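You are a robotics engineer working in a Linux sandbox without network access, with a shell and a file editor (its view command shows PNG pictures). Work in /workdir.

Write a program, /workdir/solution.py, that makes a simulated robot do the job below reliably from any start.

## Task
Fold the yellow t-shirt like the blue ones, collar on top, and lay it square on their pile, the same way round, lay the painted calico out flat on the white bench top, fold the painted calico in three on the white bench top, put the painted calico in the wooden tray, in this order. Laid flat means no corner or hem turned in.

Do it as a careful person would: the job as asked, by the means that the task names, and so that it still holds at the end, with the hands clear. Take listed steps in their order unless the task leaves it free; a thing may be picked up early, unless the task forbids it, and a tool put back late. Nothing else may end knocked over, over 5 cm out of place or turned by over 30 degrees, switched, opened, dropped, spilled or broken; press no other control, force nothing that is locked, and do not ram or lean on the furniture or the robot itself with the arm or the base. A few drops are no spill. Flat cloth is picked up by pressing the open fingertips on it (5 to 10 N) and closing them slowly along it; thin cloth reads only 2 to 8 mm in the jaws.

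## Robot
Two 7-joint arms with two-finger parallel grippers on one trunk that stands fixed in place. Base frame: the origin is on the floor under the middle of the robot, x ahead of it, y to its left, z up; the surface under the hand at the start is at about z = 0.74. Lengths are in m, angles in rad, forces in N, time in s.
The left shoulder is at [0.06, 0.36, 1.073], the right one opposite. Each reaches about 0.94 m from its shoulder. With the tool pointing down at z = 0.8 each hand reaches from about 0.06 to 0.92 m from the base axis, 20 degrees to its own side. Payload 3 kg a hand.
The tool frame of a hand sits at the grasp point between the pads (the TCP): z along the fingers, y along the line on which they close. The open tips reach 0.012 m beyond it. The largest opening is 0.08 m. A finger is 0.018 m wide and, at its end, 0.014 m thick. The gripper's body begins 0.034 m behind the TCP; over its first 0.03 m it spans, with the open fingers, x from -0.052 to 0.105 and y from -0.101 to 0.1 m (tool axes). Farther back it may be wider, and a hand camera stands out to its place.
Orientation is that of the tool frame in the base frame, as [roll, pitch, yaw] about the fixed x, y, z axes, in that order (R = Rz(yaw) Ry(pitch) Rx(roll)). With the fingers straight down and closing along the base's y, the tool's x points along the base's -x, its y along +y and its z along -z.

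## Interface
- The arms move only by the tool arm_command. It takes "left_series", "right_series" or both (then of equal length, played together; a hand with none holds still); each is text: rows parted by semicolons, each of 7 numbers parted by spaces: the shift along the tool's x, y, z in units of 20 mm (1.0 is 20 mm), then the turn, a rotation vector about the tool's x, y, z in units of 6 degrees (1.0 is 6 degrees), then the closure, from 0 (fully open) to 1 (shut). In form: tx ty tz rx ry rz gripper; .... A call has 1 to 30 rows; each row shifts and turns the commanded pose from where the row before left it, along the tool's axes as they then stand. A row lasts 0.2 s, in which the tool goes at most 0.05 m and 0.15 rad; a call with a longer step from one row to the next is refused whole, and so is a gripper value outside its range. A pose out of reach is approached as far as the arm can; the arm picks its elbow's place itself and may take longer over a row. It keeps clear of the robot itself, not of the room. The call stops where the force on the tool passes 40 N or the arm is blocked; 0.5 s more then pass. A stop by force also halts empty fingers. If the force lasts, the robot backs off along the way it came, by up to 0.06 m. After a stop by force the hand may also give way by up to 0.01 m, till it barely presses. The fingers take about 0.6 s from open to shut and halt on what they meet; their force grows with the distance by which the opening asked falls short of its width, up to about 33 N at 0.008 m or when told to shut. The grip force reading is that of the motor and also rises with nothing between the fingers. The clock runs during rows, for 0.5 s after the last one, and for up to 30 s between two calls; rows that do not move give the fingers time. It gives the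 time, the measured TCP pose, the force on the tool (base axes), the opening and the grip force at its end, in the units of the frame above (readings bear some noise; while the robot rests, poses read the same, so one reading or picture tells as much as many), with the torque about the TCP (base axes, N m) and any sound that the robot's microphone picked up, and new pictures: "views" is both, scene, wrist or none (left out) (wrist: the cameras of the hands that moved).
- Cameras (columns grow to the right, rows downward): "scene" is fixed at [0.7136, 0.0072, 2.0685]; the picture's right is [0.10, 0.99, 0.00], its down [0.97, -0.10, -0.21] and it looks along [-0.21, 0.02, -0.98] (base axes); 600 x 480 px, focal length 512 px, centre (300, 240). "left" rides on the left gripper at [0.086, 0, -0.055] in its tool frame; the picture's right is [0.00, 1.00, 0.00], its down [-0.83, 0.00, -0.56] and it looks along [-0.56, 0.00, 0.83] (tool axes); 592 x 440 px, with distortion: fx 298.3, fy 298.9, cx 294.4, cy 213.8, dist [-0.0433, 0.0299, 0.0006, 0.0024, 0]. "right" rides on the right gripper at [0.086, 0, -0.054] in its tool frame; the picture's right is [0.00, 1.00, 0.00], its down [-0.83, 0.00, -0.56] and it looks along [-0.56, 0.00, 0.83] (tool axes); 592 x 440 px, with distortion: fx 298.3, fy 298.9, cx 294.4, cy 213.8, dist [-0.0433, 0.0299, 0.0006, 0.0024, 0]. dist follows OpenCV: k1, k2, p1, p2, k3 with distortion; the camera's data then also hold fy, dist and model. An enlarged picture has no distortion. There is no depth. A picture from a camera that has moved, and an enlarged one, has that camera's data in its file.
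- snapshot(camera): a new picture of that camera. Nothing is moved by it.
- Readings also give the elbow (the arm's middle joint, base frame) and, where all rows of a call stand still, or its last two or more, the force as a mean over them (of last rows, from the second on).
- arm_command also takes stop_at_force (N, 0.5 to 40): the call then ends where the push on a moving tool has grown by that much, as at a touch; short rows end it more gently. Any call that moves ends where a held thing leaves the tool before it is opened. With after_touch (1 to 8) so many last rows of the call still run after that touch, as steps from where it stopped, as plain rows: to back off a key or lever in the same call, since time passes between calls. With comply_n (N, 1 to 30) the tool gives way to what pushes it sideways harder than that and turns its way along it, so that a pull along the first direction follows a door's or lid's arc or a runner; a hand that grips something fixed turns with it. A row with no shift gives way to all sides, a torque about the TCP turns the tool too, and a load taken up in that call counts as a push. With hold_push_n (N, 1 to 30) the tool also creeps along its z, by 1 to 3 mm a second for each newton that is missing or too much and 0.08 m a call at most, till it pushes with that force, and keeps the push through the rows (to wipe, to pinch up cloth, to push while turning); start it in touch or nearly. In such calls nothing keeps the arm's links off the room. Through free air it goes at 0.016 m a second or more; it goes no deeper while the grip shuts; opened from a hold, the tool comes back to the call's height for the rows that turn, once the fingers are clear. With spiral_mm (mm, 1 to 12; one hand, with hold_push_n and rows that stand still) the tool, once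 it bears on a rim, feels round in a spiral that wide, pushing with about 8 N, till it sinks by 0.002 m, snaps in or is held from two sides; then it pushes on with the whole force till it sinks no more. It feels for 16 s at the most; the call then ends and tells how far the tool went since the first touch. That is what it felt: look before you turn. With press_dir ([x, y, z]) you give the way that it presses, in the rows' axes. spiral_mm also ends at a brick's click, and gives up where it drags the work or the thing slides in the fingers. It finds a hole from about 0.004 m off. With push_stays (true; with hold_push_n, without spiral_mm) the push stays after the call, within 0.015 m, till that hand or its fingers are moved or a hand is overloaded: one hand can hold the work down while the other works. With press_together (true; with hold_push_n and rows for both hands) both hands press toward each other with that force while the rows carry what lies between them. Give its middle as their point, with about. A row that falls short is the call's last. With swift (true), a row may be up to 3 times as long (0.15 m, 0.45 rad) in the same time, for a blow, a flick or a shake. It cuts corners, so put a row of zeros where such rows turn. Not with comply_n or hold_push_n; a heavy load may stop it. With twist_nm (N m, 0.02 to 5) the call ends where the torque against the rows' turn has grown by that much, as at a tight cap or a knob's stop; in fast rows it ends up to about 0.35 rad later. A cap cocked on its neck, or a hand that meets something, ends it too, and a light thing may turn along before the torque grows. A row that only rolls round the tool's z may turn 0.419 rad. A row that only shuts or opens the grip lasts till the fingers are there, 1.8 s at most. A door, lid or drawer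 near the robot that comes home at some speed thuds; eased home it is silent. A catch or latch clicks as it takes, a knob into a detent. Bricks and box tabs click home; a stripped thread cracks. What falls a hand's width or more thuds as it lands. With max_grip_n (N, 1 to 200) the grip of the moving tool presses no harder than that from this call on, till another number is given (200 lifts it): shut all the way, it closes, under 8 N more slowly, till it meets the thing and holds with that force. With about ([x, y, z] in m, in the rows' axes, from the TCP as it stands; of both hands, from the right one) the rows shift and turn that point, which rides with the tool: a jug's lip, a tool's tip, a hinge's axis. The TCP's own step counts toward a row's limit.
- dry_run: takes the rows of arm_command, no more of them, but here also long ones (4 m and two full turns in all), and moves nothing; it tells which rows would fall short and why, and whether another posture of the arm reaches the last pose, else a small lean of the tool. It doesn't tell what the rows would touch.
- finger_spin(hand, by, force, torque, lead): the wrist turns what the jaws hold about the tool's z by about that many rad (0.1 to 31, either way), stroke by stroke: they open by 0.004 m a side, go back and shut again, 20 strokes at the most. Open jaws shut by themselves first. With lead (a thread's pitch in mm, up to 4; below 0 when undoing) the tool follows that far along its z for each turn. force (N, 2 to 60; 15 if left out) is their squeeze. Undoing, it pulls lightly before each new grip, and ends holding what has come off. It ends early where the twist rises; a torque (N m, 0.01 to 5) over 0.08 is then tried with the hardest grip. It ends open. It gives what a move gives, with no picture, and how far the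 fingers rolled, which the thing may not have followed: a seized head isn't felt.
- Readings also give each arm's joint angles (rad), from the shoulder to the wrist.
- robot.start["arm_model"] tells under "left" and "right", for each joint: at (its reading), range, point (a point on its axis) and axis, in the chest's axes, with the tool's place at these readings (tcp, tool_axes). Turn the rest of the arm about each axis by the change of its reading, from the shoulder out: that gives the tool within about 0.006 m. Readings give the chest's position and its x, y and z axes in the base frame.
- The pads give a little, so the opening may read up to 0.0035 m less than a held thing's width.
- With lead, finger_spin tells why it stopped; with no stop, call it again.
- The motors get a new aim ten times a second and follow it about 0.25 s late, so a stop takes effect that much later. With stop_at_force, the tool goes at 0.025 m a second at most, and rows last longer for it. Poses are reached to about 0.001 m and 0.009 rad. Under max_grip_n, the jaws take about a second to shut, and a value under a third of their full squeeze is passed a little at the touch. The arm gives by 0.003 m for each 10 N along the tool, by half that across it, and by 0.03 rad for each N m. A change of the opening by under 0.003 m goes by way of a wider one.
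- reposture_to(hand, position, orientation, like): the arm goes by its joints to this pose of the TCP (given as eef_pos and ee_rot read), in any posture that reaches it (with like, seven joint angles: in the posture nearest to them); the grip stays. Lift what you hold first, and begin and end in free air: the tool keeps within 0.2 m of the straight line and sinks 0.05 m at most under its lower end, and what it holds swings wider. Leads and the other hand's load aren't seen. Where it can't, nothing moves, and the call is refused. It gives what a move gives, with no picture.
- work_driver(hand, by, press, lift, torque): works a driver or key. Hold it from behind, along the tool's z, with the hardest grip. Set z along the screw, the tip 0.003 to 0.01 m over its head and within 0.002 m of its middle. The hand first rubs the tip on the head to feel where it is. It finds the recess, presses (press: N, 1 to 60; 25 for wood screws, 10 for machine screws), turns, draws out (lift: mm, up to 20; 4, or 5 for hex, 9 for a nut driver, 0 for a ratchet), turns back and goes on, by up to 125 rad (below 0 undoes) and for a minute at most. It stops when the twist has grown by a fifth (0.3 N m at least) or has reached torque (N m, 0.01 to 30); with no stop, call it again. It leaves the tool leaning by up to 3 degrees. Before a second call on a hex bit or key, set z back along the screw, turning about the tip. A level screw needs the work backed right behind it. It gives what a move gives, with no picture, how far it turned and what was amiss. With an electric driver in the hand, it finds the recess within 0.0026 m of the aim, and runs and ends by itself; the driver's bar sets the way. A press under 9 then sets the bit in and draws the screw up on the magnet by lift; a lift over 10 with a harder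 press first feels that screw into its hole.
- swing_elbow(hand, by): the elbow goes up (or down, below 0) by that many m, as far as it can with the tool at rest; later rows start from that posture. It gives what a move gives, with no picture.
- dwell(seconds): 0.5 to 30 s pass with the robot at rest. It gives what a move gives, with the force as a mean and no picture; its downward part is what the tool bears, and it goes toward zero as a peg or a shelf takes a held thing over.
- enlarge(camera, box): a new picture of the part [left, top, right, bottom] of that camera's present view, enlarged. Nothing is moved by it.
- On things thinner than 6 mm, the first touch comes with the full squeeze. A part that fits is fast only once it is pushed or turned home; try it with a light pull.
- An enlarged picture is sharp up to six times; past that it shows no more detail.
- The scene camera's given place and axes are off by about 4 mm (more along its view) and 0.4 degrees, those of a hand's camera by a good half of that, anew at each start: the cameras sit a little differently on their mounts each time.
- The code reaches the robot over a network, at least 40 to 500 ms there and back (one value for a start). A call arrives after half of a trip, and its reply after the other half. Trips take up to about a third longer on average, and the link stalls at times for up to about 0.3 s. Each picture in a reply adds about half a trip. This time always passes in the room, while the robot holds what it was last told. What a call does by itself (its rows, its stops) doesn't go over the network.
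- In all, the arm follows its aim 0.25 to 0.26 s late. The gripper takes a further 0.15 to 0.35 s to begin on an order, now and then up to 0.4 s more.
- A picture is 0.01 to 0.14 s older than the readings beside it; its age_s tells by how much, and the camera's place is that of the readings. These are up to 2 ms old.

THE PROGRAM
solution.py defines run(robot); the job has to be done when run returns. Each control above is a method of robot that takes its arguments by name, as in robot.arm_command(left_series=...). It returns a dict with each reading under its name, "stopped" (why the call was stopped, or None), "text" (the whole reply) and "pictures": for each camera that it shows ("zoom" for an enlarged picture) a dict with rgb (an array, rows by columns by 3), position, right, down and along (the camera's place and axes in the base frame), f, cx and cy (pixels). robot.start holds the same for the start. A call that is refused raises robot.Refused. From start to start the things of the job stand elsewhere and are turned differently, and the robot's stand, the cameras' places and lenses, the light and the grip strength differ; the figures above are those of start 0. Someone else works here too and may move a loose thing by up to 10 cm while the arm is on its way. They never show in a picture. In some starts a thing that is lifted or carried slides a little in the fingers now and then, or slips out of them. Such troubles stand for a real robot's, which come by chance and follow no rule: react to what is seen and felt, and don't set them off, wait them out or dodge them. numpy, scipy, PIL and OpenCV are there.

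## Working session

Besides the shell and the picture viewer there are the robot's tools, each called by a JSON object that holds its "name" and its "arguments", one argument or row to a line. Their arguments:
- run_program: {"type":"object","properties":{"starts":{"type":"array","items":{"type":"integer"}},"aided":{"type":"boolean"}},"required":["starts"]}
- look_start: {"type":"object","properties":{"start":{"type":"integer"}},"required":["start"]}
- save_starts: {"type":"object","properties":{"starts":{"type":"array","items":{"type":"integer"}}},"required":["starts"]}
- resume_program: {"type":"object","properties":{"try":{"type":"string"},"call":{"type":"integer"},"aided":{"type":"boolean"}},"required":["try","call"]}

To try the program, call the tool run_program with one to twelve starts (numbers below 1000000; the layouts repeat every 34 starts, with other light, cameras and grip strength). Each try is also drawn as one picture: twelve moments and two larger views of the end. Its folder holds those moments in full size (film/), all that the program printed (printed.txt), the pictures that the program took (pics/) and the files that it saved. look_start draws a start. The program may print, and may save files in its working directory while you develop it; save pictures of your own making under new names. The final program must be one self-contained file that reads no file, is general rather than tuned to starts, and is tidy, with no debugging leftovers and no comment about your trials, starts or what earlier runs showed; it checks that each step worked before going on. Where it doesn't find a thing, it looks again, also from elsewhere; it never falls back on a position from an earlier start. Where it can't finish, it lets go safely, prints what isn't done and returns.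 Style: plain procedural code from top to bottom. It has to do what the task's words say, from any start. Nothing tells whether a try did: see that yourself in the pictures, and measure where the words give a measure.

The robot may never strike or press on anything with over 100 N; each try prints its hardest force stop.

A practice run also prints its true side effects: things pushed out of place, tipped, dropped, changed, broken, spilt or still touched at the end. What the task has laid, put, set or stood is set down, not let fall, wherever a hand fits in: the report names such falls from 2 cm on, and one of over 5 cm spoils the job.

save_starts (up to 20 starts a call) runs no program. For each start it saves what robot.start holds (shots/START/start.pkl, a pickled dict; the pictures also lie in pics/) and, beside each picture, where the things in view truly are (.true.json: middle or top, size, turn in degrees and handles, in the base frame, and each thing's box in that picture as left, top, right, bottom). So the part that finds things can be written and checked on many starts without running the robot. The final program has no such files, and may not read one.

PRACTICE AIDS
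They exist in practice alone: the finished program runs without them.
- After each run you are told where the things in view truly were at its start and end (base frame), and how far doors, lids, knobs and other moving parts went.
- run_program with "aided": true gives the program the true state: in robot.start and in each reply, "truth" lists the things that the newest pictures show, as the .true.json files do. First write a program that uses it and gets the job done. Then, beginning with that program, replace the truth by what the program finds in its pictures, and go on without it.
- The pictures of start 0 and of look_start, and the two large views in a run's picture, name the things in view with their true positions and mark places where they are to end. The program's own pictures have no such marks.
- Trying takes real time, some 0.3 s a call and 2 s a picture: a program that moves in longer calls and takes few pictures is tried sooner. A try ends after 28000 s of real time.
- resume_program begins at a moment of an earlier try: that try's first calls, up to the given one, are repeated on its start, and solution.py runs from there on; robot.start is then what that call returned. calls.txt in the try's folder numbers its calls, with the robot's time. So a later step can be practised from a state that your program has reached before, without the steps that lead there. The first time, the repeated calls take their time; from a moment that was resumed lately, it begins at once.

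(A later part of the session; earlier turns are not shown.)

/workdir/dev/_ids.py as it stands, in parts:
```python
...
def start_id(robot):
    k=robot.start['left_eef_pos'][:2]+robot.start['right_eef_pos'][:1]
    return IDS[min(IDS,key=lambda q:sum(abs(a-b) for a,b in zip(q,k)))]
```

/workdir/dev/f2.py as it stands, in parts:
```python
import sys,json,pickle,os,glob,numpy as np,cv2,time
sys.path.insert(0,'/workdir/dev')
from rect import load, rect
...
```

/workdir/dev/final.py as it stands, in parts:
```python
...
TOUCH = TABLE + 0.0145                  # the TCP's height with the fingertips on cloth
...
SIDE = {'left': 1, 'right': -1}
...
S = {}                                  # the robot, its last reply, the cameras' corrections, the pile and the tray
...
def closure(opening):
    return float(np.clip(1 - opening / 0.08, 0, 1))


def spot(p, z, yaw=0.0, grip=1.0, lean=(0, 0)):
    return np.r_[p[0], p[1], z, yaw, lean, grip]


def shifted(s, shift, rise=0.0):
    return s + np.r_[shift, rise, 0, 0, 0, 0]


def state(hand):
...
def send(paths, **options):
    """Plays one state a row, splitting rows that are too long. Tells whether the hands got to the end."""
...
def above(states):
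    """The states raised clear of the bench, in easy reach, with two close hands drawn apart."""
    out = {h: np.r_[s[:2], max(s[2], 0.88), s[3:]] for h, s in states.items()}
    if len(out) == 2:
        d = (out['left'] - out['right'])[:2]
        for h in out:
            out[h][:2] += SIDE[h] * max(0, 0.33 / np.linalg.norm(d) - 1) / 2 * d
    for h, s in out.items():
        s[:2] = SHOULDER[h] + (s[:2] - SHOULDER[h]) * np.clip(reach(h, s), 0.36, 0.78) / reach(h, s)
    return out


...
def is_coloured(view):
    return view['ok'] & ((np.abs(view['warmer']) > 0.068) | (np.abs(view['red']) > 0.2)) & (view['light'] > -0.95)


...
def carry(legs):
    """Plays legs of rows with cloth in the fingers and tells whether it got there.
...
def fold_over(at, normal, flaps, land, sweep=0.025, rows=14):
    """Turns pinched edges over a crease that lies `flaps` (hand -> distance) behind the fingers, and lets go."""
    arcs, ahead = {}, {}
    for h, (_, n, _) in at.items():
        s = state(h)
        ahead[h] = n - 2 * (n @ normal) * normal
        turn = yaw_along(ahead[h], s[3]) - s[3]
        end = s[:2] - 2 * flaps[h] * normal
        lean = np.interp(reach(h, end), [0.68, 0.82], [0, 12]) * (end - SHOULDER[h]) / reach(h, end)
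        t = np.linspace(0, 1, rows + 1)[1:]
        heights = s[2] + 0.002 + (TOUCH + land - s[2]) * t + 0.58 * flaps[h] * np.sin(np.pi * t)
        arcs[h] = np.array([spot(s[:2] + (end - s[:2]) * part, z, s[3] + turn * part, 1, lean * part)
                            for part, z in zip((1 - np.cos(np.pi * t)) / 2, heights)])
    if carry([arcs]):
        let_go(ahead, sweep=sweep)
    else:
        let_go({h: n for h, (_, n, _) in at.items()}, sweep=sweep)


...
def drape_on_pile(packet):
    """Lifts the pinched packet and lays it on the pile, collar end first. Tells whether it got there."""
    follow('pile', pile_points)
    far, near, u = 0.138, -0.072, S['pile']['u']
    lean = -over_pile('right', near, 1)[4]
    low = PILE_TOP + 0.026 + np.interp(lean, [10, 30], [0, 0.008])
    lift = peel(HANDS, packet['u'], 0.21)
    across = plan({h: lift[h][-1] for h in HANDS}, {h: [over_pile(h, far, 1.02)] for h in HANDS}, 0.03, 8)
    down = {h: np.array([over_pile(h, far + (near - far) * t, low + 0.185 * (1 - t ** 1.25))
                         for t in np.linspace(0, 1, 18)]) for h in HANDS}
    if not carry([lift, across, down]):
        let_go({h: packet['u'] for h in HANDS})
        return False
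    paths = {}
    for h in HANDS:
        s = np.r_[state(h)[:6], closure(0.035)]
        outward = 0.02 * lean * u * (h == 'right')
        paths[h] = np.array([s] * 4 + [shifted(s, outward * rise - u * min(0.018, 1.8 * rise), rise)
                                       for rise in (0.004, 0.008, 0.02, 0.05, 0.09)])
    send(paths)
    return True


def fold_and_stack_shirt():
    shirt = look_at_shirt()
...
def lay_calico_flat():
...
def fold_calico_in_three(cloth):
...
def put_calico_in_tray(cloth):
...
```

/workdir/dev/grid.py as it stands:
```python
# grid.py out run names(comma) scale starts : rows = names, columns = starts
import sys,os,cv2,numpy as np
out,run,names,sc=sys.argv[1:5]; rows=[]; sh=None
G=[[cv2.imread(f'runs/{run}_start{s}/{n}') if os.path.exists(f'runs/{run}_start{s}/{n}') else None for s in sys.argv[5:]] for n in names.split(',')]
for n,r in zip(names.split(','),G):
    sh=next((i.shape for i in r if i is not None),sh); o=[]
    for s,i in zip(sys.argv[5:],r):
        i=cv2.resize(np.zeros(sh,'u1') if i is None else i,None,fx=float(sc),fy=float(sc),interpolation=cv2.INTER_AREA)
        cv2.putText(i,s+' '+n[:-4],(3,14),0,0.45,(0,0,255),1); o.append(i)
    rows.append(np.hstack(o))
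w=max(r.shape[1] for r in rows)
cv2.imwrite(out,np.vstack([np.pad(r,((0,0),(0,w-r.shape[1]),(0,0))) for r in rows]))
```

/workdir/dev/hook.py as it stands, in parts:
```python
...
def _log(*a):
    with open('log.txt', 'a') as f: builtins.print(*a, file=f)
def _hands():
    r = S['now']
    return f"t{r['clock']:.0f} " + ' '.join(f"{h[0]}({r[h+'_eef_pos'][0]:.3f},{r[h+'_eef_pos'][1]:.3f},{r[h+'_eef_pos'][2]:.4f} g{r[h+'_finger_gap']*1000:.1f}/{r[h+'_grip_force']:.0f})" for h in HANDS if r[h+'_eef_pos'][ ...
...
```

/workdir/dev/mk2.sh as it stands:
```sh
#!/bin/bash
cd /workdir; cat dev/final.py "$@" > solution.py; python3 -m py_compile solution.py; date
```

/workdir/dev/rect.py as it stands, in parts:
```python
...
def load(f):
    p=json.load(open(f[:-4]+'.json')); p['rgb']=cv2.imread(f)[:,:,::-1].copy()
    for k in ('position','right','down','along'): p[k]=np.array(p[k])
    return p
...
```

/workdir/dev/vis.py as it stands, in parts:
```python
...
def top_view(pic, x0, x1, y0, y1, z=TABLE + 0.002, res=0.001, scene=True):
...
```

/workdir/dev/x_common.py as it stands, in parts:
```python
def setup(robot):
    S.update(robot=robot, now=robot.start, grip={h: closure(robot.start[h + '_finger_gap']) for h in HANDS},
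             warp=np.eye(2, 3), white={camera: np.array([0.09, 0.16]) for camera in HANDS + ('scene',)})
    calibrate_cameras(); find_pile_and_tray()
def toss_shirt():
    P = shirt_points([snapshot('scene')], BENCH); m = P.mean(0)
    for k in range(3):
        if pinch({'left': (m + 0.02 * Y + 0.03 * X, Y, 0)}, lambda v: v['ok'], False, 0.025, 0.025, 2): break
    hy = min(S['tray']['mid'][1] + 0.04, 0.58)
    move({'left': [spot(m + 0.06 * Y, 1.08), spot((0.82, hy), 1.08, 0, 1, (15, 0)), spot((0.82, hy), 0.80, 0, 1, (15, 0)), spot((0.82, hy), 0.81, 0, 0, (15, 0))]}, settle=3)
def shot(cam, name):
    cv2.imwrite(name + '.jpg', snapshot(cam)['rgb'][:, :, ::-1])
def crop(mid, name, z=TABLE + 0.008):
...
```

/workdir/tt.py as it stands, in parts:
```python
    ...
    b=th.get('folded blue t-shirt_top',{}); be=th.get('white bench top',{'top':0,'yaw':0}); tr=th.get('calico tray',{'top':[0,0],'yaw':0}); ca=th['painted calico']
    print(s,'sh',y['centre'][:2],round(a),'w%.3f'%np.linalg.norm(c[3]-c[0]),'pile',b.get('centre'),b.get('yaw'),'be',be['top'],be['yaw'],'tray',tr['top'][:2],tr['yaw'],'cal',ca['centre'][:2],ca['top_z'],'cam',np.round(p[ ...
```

View /workdir/v1.png

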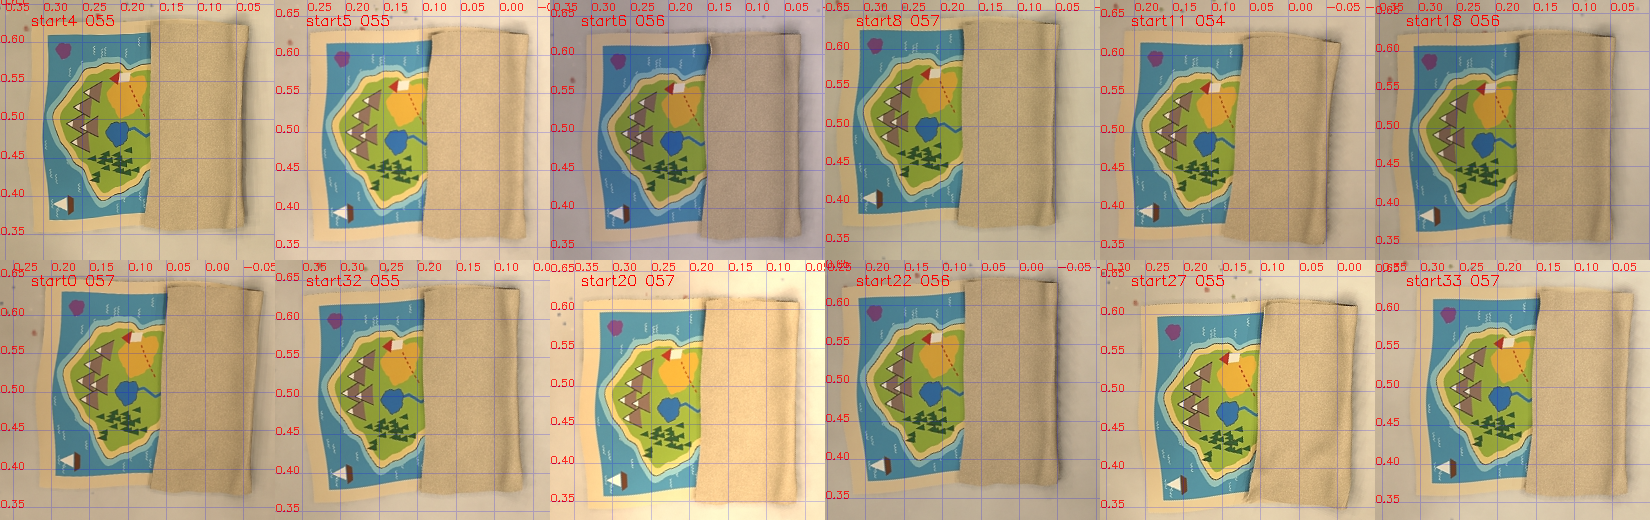

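View /workdir/v2.png

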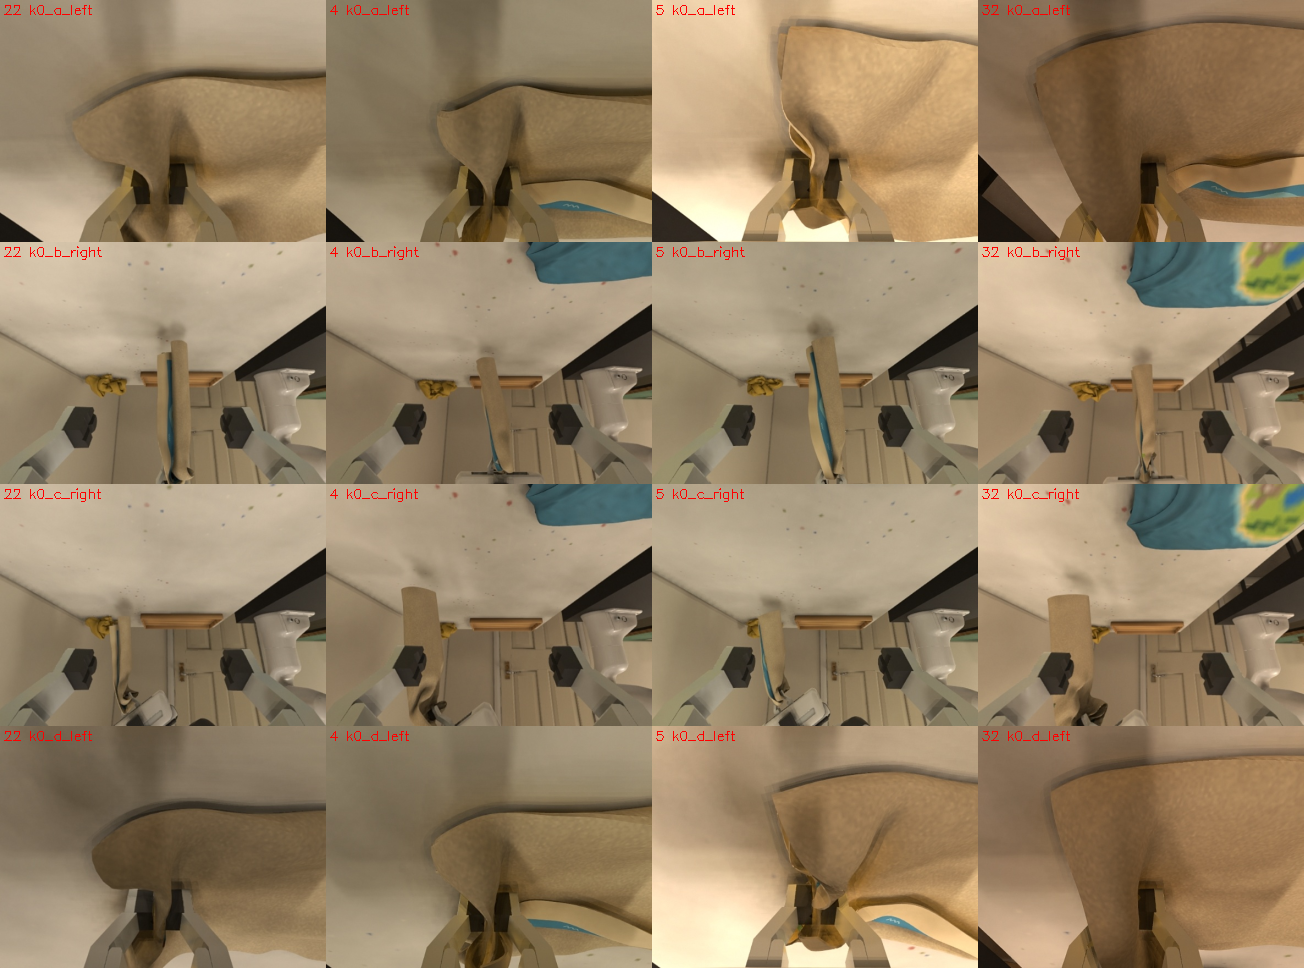

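```bash
cd /workdir && python3 - <<'E'
s=open('dev/final.py').read()
def rep(a,b,n=1):
    global s
    assert s.count(a)==n,(a,s.count(a))
    s=s.replace(a,b)
rep("""            out[h][:2] += SIDE[h] * max(0, 0.33 / np.linalg.norm(d) - 1) / 2 * d
""","""            out[h][:2] += SIDE[h] / 2 * (max(0, 0.33 / np.linalg.norm(d) - 1) * d + max(0, 0.13 - d[1]) * Y)
""")
rep("""    arcs, ahead = {}, {}
    for h, (_, n, _) in at.items():
""","""    arcs, ahead = {}, {}
    between = np.mean([state(h)[:2] for h in at], axis=0)
    for h, (_, n, _) in at.items():
""")
rep("""        t = np.linspace(0, 1, rows + 1)[1:]
        heights = s[2] + 0.002 + (TOUCH + land - s[2]) * t + 0.58 * flaps[h] * np.sin(np.pi * t)
        arcs[h] = np.array([spot(s[:2] + (end - s[:2]) * part, z, s[3] + turn * part, 1, lean * part)
                            for part, z in zip((1 - np.cos(np.pi * t)) / 2, heights)])
""","""        wrists_apart = 4 * (between - s[:2]) / max(np.linalg.norm(between - s[:2]), 0.01)
        t = np.linspace(0, 1, rows + 1)[1:]
        heights = s[2] + 0.002 + (TOUCH + land - s[2]) * t + 0.58 * flaps[h] * np.sin(np.pi * t)
        arcs[h] = np.array([spot(s[:2] + (end - s[:2]) * part, z, s[3] + turn * part, 1,
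                                 lean * part + wrists_apart * min(1, 5 * part))
                            for part, z in zip((1 - np.cos(np.pi * t)) / 2, heights)])
""")
rep("""        s = np.r_[state(h)[:6], closure(0.035)]
        outward = 0.02 * lean * u * (h == 'right')
        paths[h] = np.array([s] * 4 + [shifted(s, outward * rise - u * min(0.018, 1.8 * rise), rise)
                                       for rise in (0.004, 0.008, 0.02, 0.05, 0.09)])
""","""        s = np.r_[state(h)[:6], closure(0.035)]
        rows = [s] * 4
        for rise in (0.004, 0.008, 0.02, 0.05, 0.09):
            back = min(1, rise / 0.01)
            rows.append(shifted(s, -0.018 * back * u, rise))
            if h == 'right':        # its wrist has to keep off its shoulder
                rows[-1] += np.r_[0.02 * lean * rise * u, 0, 0, -min(6, 30 - lean) * back, 0, 0]
        paths[h] = np.array(rows)
""")
open('dev/final.py','w').write(s)
E
cat > dev/x2.py <<'E'

R0 = (0.03, [(0,.0005),(0,.001),(0,.0015),(0,.002),(.0116,.003),(.023,.004),(.035,.008),(.042,.025),(.042,.06)])
R1 = (0.03, [(0,.002),(0,.004),(0,.006),(0,.008),(.013,.009),(.026,.009),(.04,.01),(.05,.02),(.05,.06)])
R2 = (0.014, [(0,0),(0,0),(0,0),(0,.001),(.01,.003),(.02,.005),(.033,.007),(.05,.02),(.055,.06)])
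STARTS = [4, 5, 6, 8, 11, 18, 0, 32, 20, 22, 27, 33]
VV = [(.009,0,R1),(.003,0,R1),(.009,22,R2),(.009,22,R1),(.003,22,R2),(.009,0,R1),(.003,0,R1),(.009,22,R2),(.009,22,R1),(.003,22,R2),(.003,0,R2),(.009,0,R0)]
_fold0 = fold_over
def fold_over(at, normal, flaps, land, sweep=0.025, rows=14):
    if land != 0.006: return _fold0(at, normal, flaps, land, sweep, rows)
    more, tip, (opening, way) = S['V']
    land += 0.004 * (tip > 0)
    arcs = {}
    between = np.mean([state(h)[:2] for h in at], axis=0)
    for h in at:
        s = state(h); f = flaps[h] + more - 0.009
        end = s[:2] - (2 * f + 0.0002 * tip) * normal
        apart = 4 * (between - s[:2]) / max(np.linalg.norm(between - s[:2]), 0.01)
        t = np.linspace(0, 1, rows + 1)[1:]
        heights = s[2] + 0.002 + (TOUCH + land - s[2]) * t + 0.58 * f * np.sin(np.pi * t)
        arcs[h] = np.array([spot(s[:2] + (end - s[:2]) * part, z, s[3], 1, apart * min(1, 5 * part) + tip * normal * np.clip(1.6 * part - 0.4, 0, 1))
                            for part, z in zip((1 - np.cos(np.pi * t)) / 2, heights)])
    carry([arcs])
    for h in at: shot(h, 'a_' + h)
    base = {h: np.r_[state(h)[:6], closure(opening)] for h in at}
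    for name, part in zip('bcde', (way[:4], way[4:6], way[6:7], way[7:])):
        send({h: np.array([shifted(base[h], -normal * a, b) for a, b in part]) for h in at})
        shot('right', name + '_right')
def run(robot):
    S['V'] = VV[STARTS.index(start_id(robot))]; _log('variant', S['V'][:2], S['V'][2][0], S['V'][2][1][4])
    setup(robot); toss_shirt()
    cloth = fold_calico_in_three(lay_calico_flat())
    crop(cloth['mid'], 'folded')
    put_calico_in_tray(cloth)
    crop(S['tray']['mid'], 'tray')
    _log('end', _hands(), round(_time.time() - _t0))
E
bash dev/mk2.sh dev/hook.py dev/_ids.py dev/x_common.py dev/x2.py
```

```text
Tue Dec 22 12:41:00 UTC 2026
```

{"name": "run_program", "arguments": {
  "starts": [4,5,6,8,11,18,0,32,20,22,27,33]
}}

```text
start 4: the program ran to its end; ended at 163 s after 78 calls; force stops 0; side effects: none; picture: runs/021_start4/film.png
truly, at the start (base frame, m): yellow t-shirt middle [0.512, 0.134, 0.742]; painted calico middle [0.712, -0.326, 0.741]; white bench top top [0.597, 0.1, 0.74], turned -90.0 degrees; calico tray top [0.467, 0.525, 0.745], turned 0.0 degrees; folded blue t-shirt middle [0.404, -0.272, 0.771], turned -86.0 degrees; folded blue t-shirt middle [0.404, -0.267, 0.75], turned -89.0 degrees; wooden tray middle [0.467, 0.525, 0.752], turned 0.0 degrees
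truly, at the end (base frame, m): yellow t-shirt middle [0.824, 0.558, 0.767]; painted calico middle [0.475, 0.508, 0.751]; white bench top top [0.597, 0.1, 0.74], turned -90.0 degrees; calico tray top [0.467, 0.525, 0.745], turned 0.0 degrees

start 5: the program ran to its end; ended at 168 s after 78 calls; force stops 0; side effects: none; picture: runs/021_start5/film.png
truly, at the start (base frame, m): yellow t-shirt middle [0.516, 0.088, 0.742]; painted calico middle [0.699, -0.347, 0.741]; white bench top top [0.597, 0.05, 0.74], turned -90.0 degrees; calico tray top [0.467, 0.475, 0.745], turned 0.0 degrees; folded blue t-shirt middle [0.405, -0.328, 0.771], turned -88.0 degrees; folded blue t-shirt middle [0.404, -0.324, 0.75], turned -91.0 degrees; wooden tray middle [0.467, 0.475, 0.752], turned 0.0 degrees
truly, at the end (base frame, m): yellow t-shirt middle [0.832, 0.506, 0.766]; painted calico middle [0.463, 0.469, 0.752]; white bench top top [0.597, 0.05, 0.74], turned -90.0 degrees; calico tray top [0.467, 0.475, 0.745], turned 0.0 degrees

start 6: the program ran to its end; ended at 170 s after 79 calls; force stops 0; side effects: none; picture: runs/021_start6/film.png
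truly, at the start (base frame, m): yellow t-shirt middle [0.478, 0.12, 0.742]; painted calico middle [0.686, -0.32, 0.741]; white bench top top [0.547, 0.1, 0.74], turned -90.0 degrees; calico tray top [0.425, 0.549, 0.745], turned -165.0 degrees; folded blue t-shirt middle [0.353, -0.278, 0.771], turned -92.0 degrees; folded blue t-shirt middle [0.352, -0.277, 0.75], turned -95.0 degrees
truly, at the end (base frame, m): yellow t-shirt middle [0.825, 0.589, 0.77]; painted calico middle [0.427, 0.547, 0.75]; white bench top top [0.547, 0.1, 0.74], turned -90.0 degrees; calico tray top [0.425, 0.549, 0.745], turned -165.0 degrees

start 8: the program ran to its end; ended at 203 s after 79 calls; force stops 0; side effects: none; picture: runs/021_start8/film.png
truly, at the start (base frame, m): yellow t-shirt middle [0.588, 0.147, 0.742]; painted calico middle [0.767, -0.295, 0.741]; white bench top top [0.647, 0.1, 0.74], turned -90.0 degrees; calico tray top [0.517, 0.525, 0.745], turned 0.0 degrees; folded blue t-shirt middle [0.46, -0.263, 0.771], turned -86.0 degrees; folded blue t-shirt middle [0.461, -0.258, 0.75], turned -89.0 degrees
truly, at the end (base frame, m): yellow t-shirt middle [0.822, 0.561, 0.768]; painted calico middle [0.504, 0.52, 0.751]; white bench top top [0.647, 0.1, 0.74], turned -90.0 degrees; calico tray top [0.517, 0.525, 0.745], turned 0.0 degrees

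start 11: the program ran to its end; ended at 192 s after 78 calls; force stops 0; side effects: none; picture: runs/021_start11/film.png
truly, at the start (base frame, m): yellow t-shirt middle [0.566, 0.044, 0.742]; painted calico middle [0.754, -0.382, 0.741]; white bench top top [0.647, 0.0, 0.74], turned -90.0 degrees; calico tray top [0.517, 0.425, 0.745], turned 0.0 degrees; folded blue t-shirt middle [0.449, -0.383, 0.771], turned -90.0 degrees; folded blue t-shirt middle [0.448, -0.381, 0.75], turned -93.0 degrees
truly, at the end (base frame, m): yellow t-shirt middle [0.826, 0.473, 0.767]; painted calico middle [0.523, 0.423, 0.75]; white bench top top [0.647, 0.0, 0.74], turned -90.0 degrees; calico tray top [0.517, 0.425, 0.745], turned 0.0 degrees

start 18: the program ran to its end; ended at 169 s after 79 calls; force stops 0; side effects: none; picture: runs/021_start18/film.png
truly, at the start (base frame, m): yellow t-shirt middle [0.458, 0.136, 0.742]; painted calico middle [0.694, -0.327, 0.741]; white bench top top [0.547, 0.1, 0.74], turned -90.0 degrees; calico tray top [0.417, 0.525, 0.745], turned 0.0 degrees; folded blue t-shirt middle [0.357, -0.261, 0.771], turned -89.0 degrees; folded blue t-shirt middle [0.356, -0.258, 0.75], turned -91.0 degrees; wooden tray middle [0.417, 0.525, 0.752], turned 0.0 degrees
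truly, at the end (base frame, m): yellow t-shirt middle [0.823, 0.563, 0.77]; painted calico middle [0.414, 0.532, 0.75]; white bench top top [0.547, 0.1, 0.74], turned -90.0 degrees; calico tray top [0.417, 0.525, 0.745], turned 0.0 degrees

start 0: the program ran to its end; ended at 178 s after 80 calls; force stops 0; side effects: none; picture: runs/021_start0/film.png
truly, at the start (base frame, m): yellow t-shirt middle [0.478, 0.02, 0.742]; painted calico middle [0.676, -0.444, 0.741]; white bench top top [0.547, 0.0, 0.74], turned -90.0 degrees; calico tray top [0.384, 0.477, 0.745], turned -3.0 degrees; folded blue t-shirt middle [0.354, -0.372, 0.771], turned -93.0 degrees; folded blue t-shirt middle [0.353, -0.371, 0.75], turned -95.0 degrees
truly, at the end (base frame, m): yellow t-shirt middle [0.821, 0.514, 0.768]; painted calico middle [0.372, 0.475, 0.753]; white bench top top [0.547, 0.0, 0.74], turned -90.0 degrees; calico tray top [0.384, 0.477, 0.745], turned -3.0 degrees

start 32: the program ran to its end; ended at 172 s after 78 calls; force stops 0; side effects: none; picture: runs/021_start32/film.png
truly, at the start (base frame, m): yellow t-shirt middle [0.562, 0.145, 0.742]; painted calico middle [0.753, -0.316, 0.741]; white bench top top [0.647, 0.1, 0.74], turned -90.0 degrees; calico tray top [0.517, 0.525, 0.745], turned 0.0 degrees; folded blue t-shirt middle [0.459, -0.234, 0.771], turned -91.0 degrees; folded blue t-shirt middle [0.457, -0.233, 0.75], turned -94.0 degrees; wooden tray middle [0.517, 0.525, 0.752], turned 0.0 degrees
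truly, at the end (base frame, m): yellow t-shirt middle [0.822, 0.557, 0.765]; painted calico middle [0.525, 0.526, 0.751]; white bench top top [0.647, 0.1, 0.74], turned -90.0 degrees; calico tray top [0.517, 0.525, 0.745], turned 0.0 degrees

start 20: the program ran to its end; ended at 176 s after 79 calls; force stops 0; side effects: none; picture: runs/021_start20/film.png
truly, at the start (base frame, m): yellow t-shirt middle [0.443, 0.133, 0.742]; painted calico middle [0.65, -0.325, 0.741]; white bench top top [0.547, 0.1, 0.74], turned -90.0 degrees; calico tray top [0.417, 0.525, 0.745], turned 0.0 degrees; folded blue t-shirt middle [0.353, -0.249, 0.771], turned -85.0 degrees; folded blue t-shirt middle [0.354, -0.243, 0.75], turned -88.0 degrees; wooden tray middle [0.417, 0.525, 0.752], turned 0.0 degrees
truly, at the end (base frame, m): yellow t-shirt middle [0.82, 0.55, 0.77]; painted calico middle [0.409, 0.524, 0.751]; white bench top top [0.547, 0.1, 0.74], turned -90.0 degrees; calico tray top [0.417, 0.525, 0.745], turned 0.0 degrees

start 22: the program ran to its end; ended at 179 s after 79 calls; force stops 0; side effects: none; picture: runs/021_start22/film.png
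truly, at the start (base frame, m): yellow t-shirt middle [0.581, 0.032, 0.742]; painted calico middle [0.702, -0.435, 0.741]; white bench top top [0.597, 0.0, 0.74], turned -90.0 degrees; calico tray top [0.467, 0.425, 0.745], turned 0.0 degrees; folded blue t-shirt middle [0.401, -0.366, 0.771], turned -92.0 degrees; folded blue t-shirt middle [0.4, -0.365, 0.75], turned -95.0 degrees; wooden tray middle [0.467, 0.425, 0.752], turned 0.0 degrees
truly, at the end (base frame, m): yellow t-shirt middle [0.824, 0.445, 0.768]; painted calico middle [0.467, 0.416, 0.75]; white bench top top [0.597, 0.0, 0.74], turned -90.0 degrees; calico tray top [0.467, 0.425, 0.745], turned 0.0 degrees

start 27: the program ran to its end; ended at 179 s after 78 calls; force stops 0; side effects: none; picture: runs/021_start27/film.png
truly, at the start (base frame, m): yellow t-shirt middle [0.521, 0.085, 0.742]; painted calico middle [0.716, -0.336, 0.741]; white bench top top [0.597, 0.05, 0.74], turned -90.0 degrees; calico tray top [0.467, 0.475, 0.745], turned 0.0 degrees; folded blue t-shirt middle [0.405, -0.313, 0.771], turned -89.0 degrees; folded blue t-shirt middle [0.403, -0.31, 0.75], turned -91.0 degrees; wooden tray middle [0.467, 0.475, 0.752], turned 0.0 degrees
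truly, at the end (base frame, m): yellow t-shirt middle [0.833, 0.508, 0.77]; painted calico middle [0.469, 0.463, 0.751]; white bench top top [0.597, 0.05, 0.74], turned -90.0 degrees; calico tray top [0.467, 0.475, 0.745], turned 0.0 degrees

start 33: the program ran to its end; ended at 252 s after 100 calls; force stops 0; side effects: none; picture: runs/021_start33/film.png
truly, at the start (base frame, m): yellow t-shirt middle [0.561, 0.131, 0.742]; painted calico middle [0.766, -0.333, 0.741]; white bench top top [0.647, 0.1, 0.74], turned -90.0 degrees; calico tray top [0.517, 0.525, 0.745], turned 0.0 degrees; folded blue t-shirt middle [0.455, -0.263, 0.771], turned -89.0 degrees; folded blue t-shirt middle [0.453, -0.26, 0.75], turned -91.0 degrees; wooden tray middle [0.517, 0.525, 0.752], turned 0.0 degrees
truly, at the end (base frame, m): yellow t-shirt middle [0.824, 0.556, 0.767]; painted calico middle [0.517, 0.525, 0.75]; white bench top top [0.647, 0.1, 0.74], turned -90.0 degrees; calico tray top [0.517, 0.525, 0.745], turned 0.0 degrees
```

```bash
cd /workdir; for s in 4 18 5 0 6 32 8 20 11 22 27 33; do echo == $s $(grep -E 'variant' runs/021_start$s/log.txt); grep '^!' runs/021_start$s/log.txt | cut -c1-150; done; python3 dev/grid.py v1.png 021 folded.png,tray.png 0.56 4 18 5 0 6 32 8 20 11 22 27 33;  python3 dev/grid.py v2.png 021 a_right.jpg,b_right.jpg,c_right.jpg,d_right.jpg,e_right.jpg 0.52 33 4 5 6 8
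```

```text
== 4 variant (0.009, 0) 0.03 (0.013, 0.009)
== 18 variant (0.009, 0) 0.03 (0.013, 0.009)
== 5 variant (0.003, 0) 0.03 (0.013, 0.009)
== 0 variant (0.003, 0) 0.03 (0.013, 0.009)
== 6 variant (0.009, 22) 0.014 (0.01, 0.003)
== 32 variant (0.009, 22) 0.014 (0.01, 0.003)
== 8 variant (0.009, 22) 0.03 (0.013, 0.009)
== 20 variant (0.009, 22) 0.03 (0.013, 0.009)
== 11 variant (0.003, 22) 0.014 (0.01, 0.003)
== 22 variant (0.003, 22) 0.014 (0.01, 0.003)
== 27 variant (0.003, 0) 0.014 (0.01, 0.003)
== 33 variant (0.009, 0) 0.03 (0.0116, 0.003)
!PINCH t88 l(0.605,-0.060,0.8020 g50.5/0) r(0.377,-0.061,0.8040 g50.0/0)
!PINCH t114 l(0.614,-0.098,0.8102 g30.2/0) r(0.380,-0.081,0.8088 g29.6/0)
```

View /workdir/v1.png

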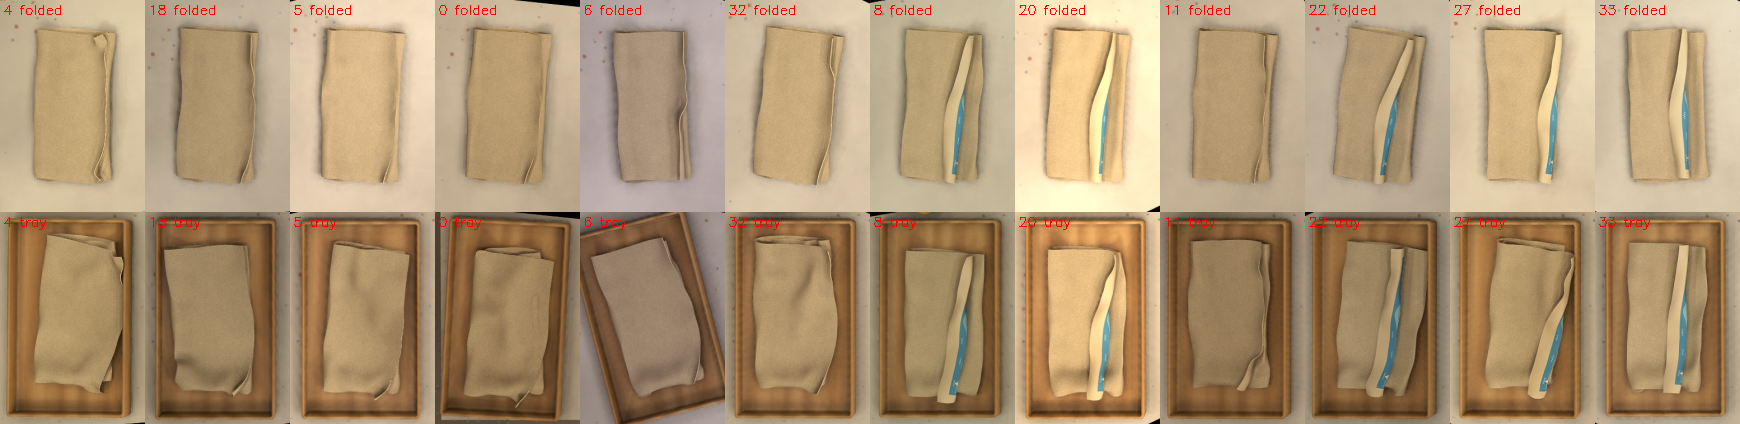

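View /workdir/v2.png

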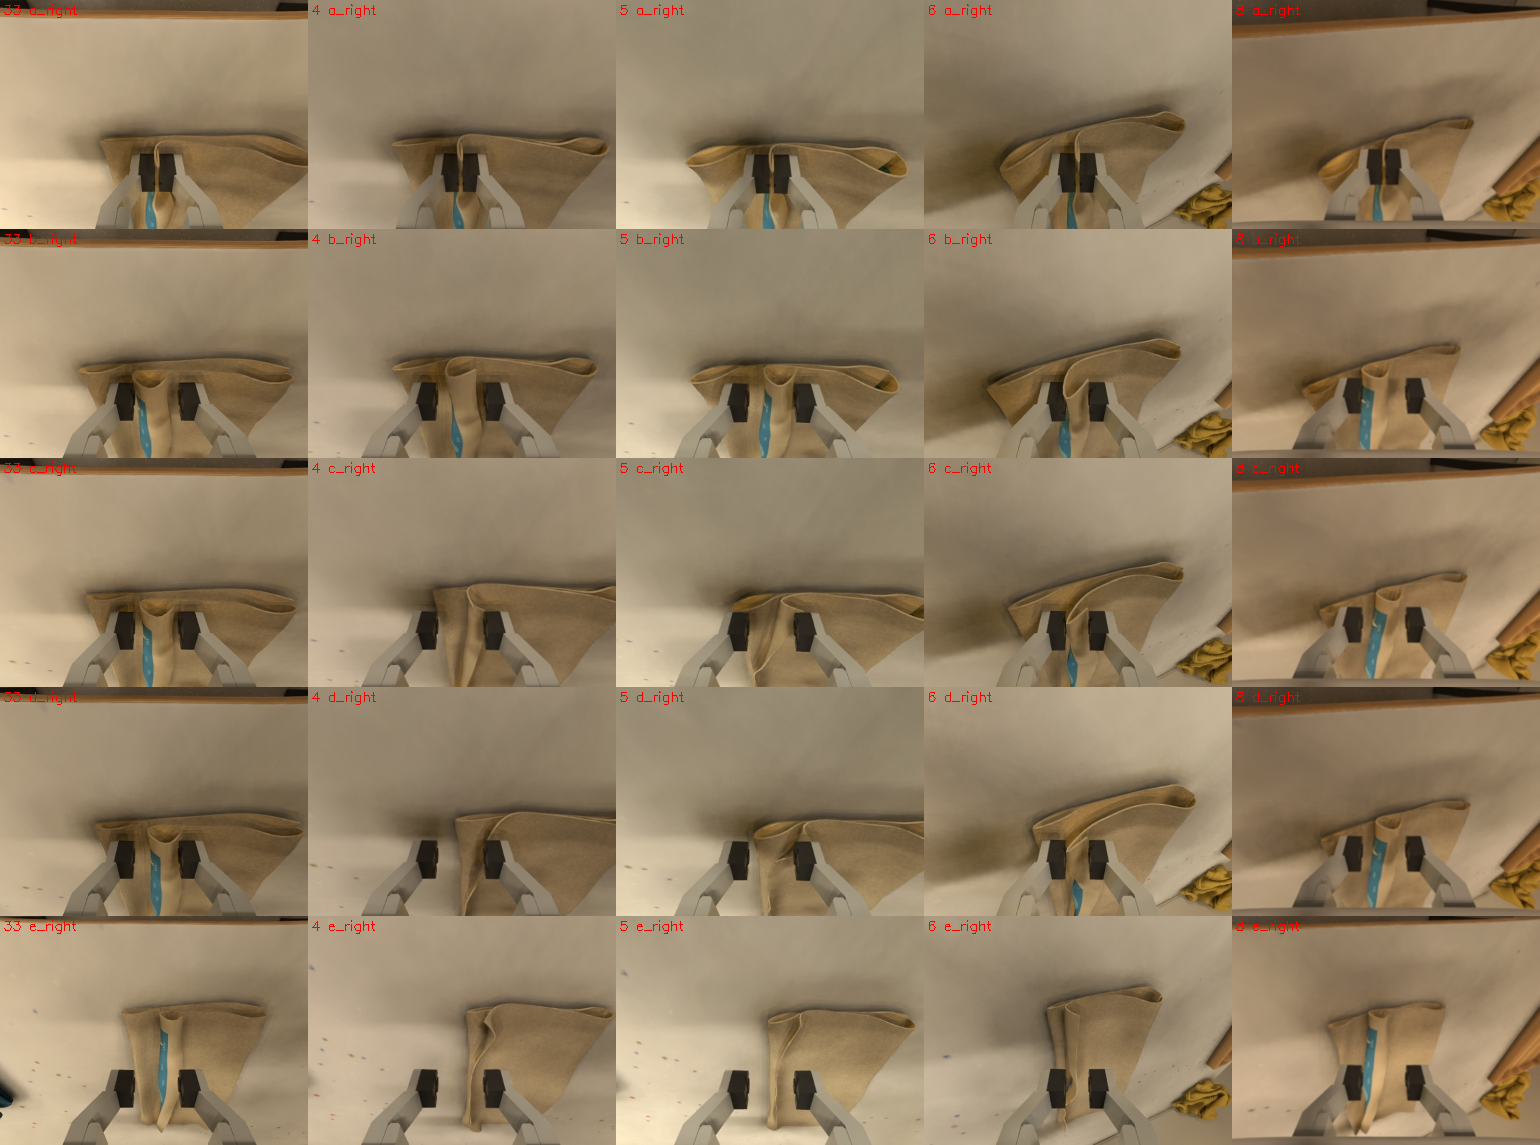

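```bash
cd /workdir
sed -n 4,32p runs/021_start33/log.txt; grep -B8 -A6 PINCH runs/020_start8/log.txt
```

```text
look tray (0.515,0.523) a0.0 L0.346/0.346 W0.207/0.207 A0.0720
edge l None
pinch t27 l(0.585,0.151,0.7546 g4.3/6)
look calico (0.767,-0.331) a93.8 L0.419/0.433 W0.267/0.281 A0.1131
press t54 r(0.717,0.080,0.7539 g59.7/0)
look calico (0.753,-0.081) a89.4 L0.417/0.431 W0.266/0.280 A0.1126
press t76 l(0.458,0.253,0.7537 g59.6/0) r(0.457,0.033,0.7538 g60.4/0)
look calico (0.498,0.139) a89.8 L0.416/0.429 W0.265/0.280 A0.1122
edge l 29
edge r 0
!PINCH t88 l(0.605,-0.060,0.8020 g50.5/0) r(0.377,-0.061,0.8040 g50.0/0)
look calico (0.498,0.139) a89.8 L0.416/0.430 W0.266/0.280 A0.1122
edge l 22
edge r -1
!PINCH t114 l(0.614,-0.098,0.8102 g30.2/0) r(0.380,-0.081,0.8088 g29.6/0)
look calico (0.498,0.119) a89.2 L0.411/0.421 W0.265/0.281 A0.1105
press t130 l(0.501,0.227,0.7537 g60.1/0) r(0.497,0.047,0.7538 g60.1/0)
look calico (0.498,0.136) a90.1 L0.412/0.422 W0.265/0.280 A0.1105
edge l None
edge r -2
pinch t157 l(0.615,-0.058,0.7538 g5.4/5) r(0.382,-0.057,0.7540 g2.7/31)
carry t161 l(0.613,0.127,0.7570 g2.6/30) r(0.381,0.131,0.7572 g2.7/31)
look calico (0.498,0.180) a90.4 L0.279/0.288 W0.268/0.273 A0.0749
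edge l None
edge r None
pinch t189 l(0.613,0.300,0.7538 g2.5/31) r(0.379,0.299,0.7538 g2.5/31)
carry t193 l(0.614,0.096,0.7572 g2.4/31) r(0.379,0.100,0.7584 g2.5/31)
look calico (0.497,0.099) a92.3 L0.135/0.143 W0.274/0.276 A0.0371
edge l 2
look calico (0.500,0.142) a90.0 L0.414/0.427 W0.265/0.280 A0.1115
edge l 0
edge r -1
pinch t105 l(0.616,-0.054,0.7536 g2.6/41) r(0.382,-0.056,0.7538 g2.1/41)
carry t109 l(0.614,0.128,0.7569 g2.6/41) r(0.379,0.136,0.7572 g2.1/41)
look calico (0.501,0.181) a89.2 L0.278/0.288 W0.270/0.275 A0.0752
edge l None
edge r None
!PINCH t126 l(0.617,0.298,0.8024 g49.5/0) r(0.385,0.300,0.8017 g50.2/0)
look calico (0.501,0.181) a89.2 L0.278/0.288 W0.270/0.275 A0.0752
edge l None
edge r None
pinch t158 l(0.620,0.299,0.7538 g5.7/5) r(0.385,0.301,0.7538 g4.8/4)
carry t162 l(0.616,0.099,0.7600 g2.4/41) r(0.381,0.100,0.7604 g2.4/42)
look calico (0.499,0.092) a88.9 L0.129/0.134 W0.275/0.278 A0.0352
```

```bash
cd /workdir && ls runs/021_start33/pics/*left.png runs/020_start8/pics/*left.png | tr '\n' ' '; cat > dev/f9.py <<'E'
# edge views: f9.py out files(left/right png) : shows warmer / light / is_coloured round the fingertips
import sys; sys.path.insert(0,'/workdir/dev')
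from f2 import *
import re,ast
o=[]
for f in sys.argv[2:]:
    dn=f.split('/pics')[0]; l=open(dn+'/log.txt').readline(); S['white']={k:np.array(v) for k,v in ast.literal_eval(l[l.find('{'):]).items()}; S['warp']=np.eye(2,3)
    cam='left' if 'left' in f else 'right'; pic=dict(load(f),camera=cam)
    c=np.array(pic['position'][:2]); a=np.array(pic['along'][:2]); c=c+0.086*a/np.linalg.norm(a)
    v=top_view([pic],(c[0]-.08,c[0]+.08,c[1]-.08,c[1]+.08))
    g=lambda x,a,b: cv2.applyColorMap(np.clip((x-a)/(b-a)*255,0,255).astype('u1')[:159,:159],cv2.COLORMAP_JET)
    im=np.hstack([cv2.resize(pic['rgb'][...,::-1],(214,159)),g(v['warm'],-.1,.3),g(v['light'],-1,.3),g(is_coloured(v)*1.+v['ok'],0,2)])
    o.append(cv2.resize(im,None,fx=2,fy=2))
cv2.imwrite(sys.argv[1],np.vstack(o))
E
ls runs/021_start33/pics/ | grep left.png | tr '\n' ' '
```

```text
runs/020_start8/pics/000_left.png runs/020_start8/pics/002_left.png runs/020_start8/pics/015_left.png runs/020_start8/pics/046_left.png runs/020_start8/pics/060_left.png runs/020_start8/pics/068_left.png runs/020_start8/pics/084_left.png runs/020_start8/pics/087_left.png runs/020_start8/pics/090_left.png runs/020_start8/pics/093_left.png runs/020_start8/pics/097_left.png runs/020_start8/pics/115_left.png runs/020_start8/pics/119_left.png runs/020_start8/pics/121_left.png runs/020_start8/pics/125_left.png runs/020_start8/pics/128_left.png runs/020_start8/pics/147_left.png runs/020_start8/pics/151_left.png runs/020_start8/pics/153_left.png runs/020_start8/pics/157_left.png runs/020_start8/pics/161_left.png runs/021_start33/pics/000_left.png runs/021_start33/pics/002_left.png runs/021_start33/pics/014_left.png runs/021_start33/pics/046_left.png runs/021_start33/pics/054_left.png runs/021_start33/pics/073_left.png runs/021_start33/pics/086_left.png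 runs/021_start33/pics/093_left.png runs/021_start33/pics/110_left.png 000_left.png 002_left.png 014_left.png 046_left.png 054_left.png 073_left.png 086_left.png 093_left.png 110_left.png 
```

```bash
cd /workdir && python3 dev/f9.py v1.png runs/021_start33/pics/046_left.png runs/021_start33/pics/086_left.png runs/020_start8/pics/060_left.png runs/020_start8/pics/046_left.png; grep -h '^edge' runs/019_*/log.txt runs/02*/log.txt runs/017_*/log.txt | sort -k3 -n | awk '{print $3}' | uniq -c | tr '\n' ';'
```

```text
      1 -8;      2 -7;      3 -6;      4 -5;      6 -4;     13 -3;     22 -2;     34 -1;     27 0;     45 None;     16 0;     16 None;     67 1;     58 2;     55 3;     41 4;     35 5;     15 6;     10 7;      7 8;      1 9;      2 10;      1 11;      1 12;      1 15;      2 22;      1 29;Traceback (most recent call last):
  File "/workdir/dev/f9.py", line 7, in <module>
    dn=f.split('/pics')[0]; l=open(dn+'/log.txt').readline(); S['white']={k:np.array(v) for k,v in ast.literal_eval(l[l.find('{'):]).items()}; S['warp']=np.eye(2,3)
                                                                                                   ~~~~~~~~~~~~~~~~^^^^^^^^^^^^^^^^^
    node_or_string = parse(node_or_string.lstrip(" \t"), mode='eval')
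    return compile(source, filename, mode, flags,
                   _feature_version=feature_version, optimize=optimize)
  File "<unknown>", line 1
    
SyntaxError: invalid syntax
```

View /workdir/v1.png

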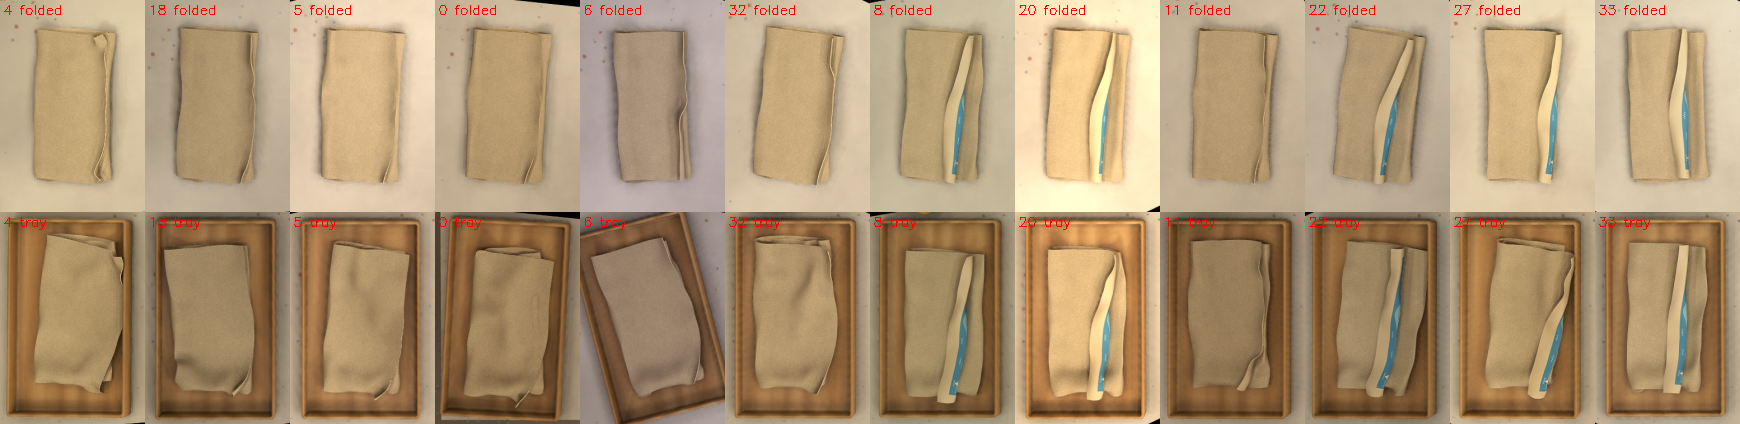

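```bash
cd /workdir && sed -i "s#l=open(dn+'/log.txt').readline()#l=[x for x in open(dn+'/log.txt') if x.startswith('warp')][0]#" dev/f9.py; python3 dev/f9.py v1.png runs/021_start33/pics/046_left.png runs/021_start33/pics/086_left.png runs/020_start8/pics/060_left.png runs/020_start8/pics/046_left.png
```

```text
(no output)
```

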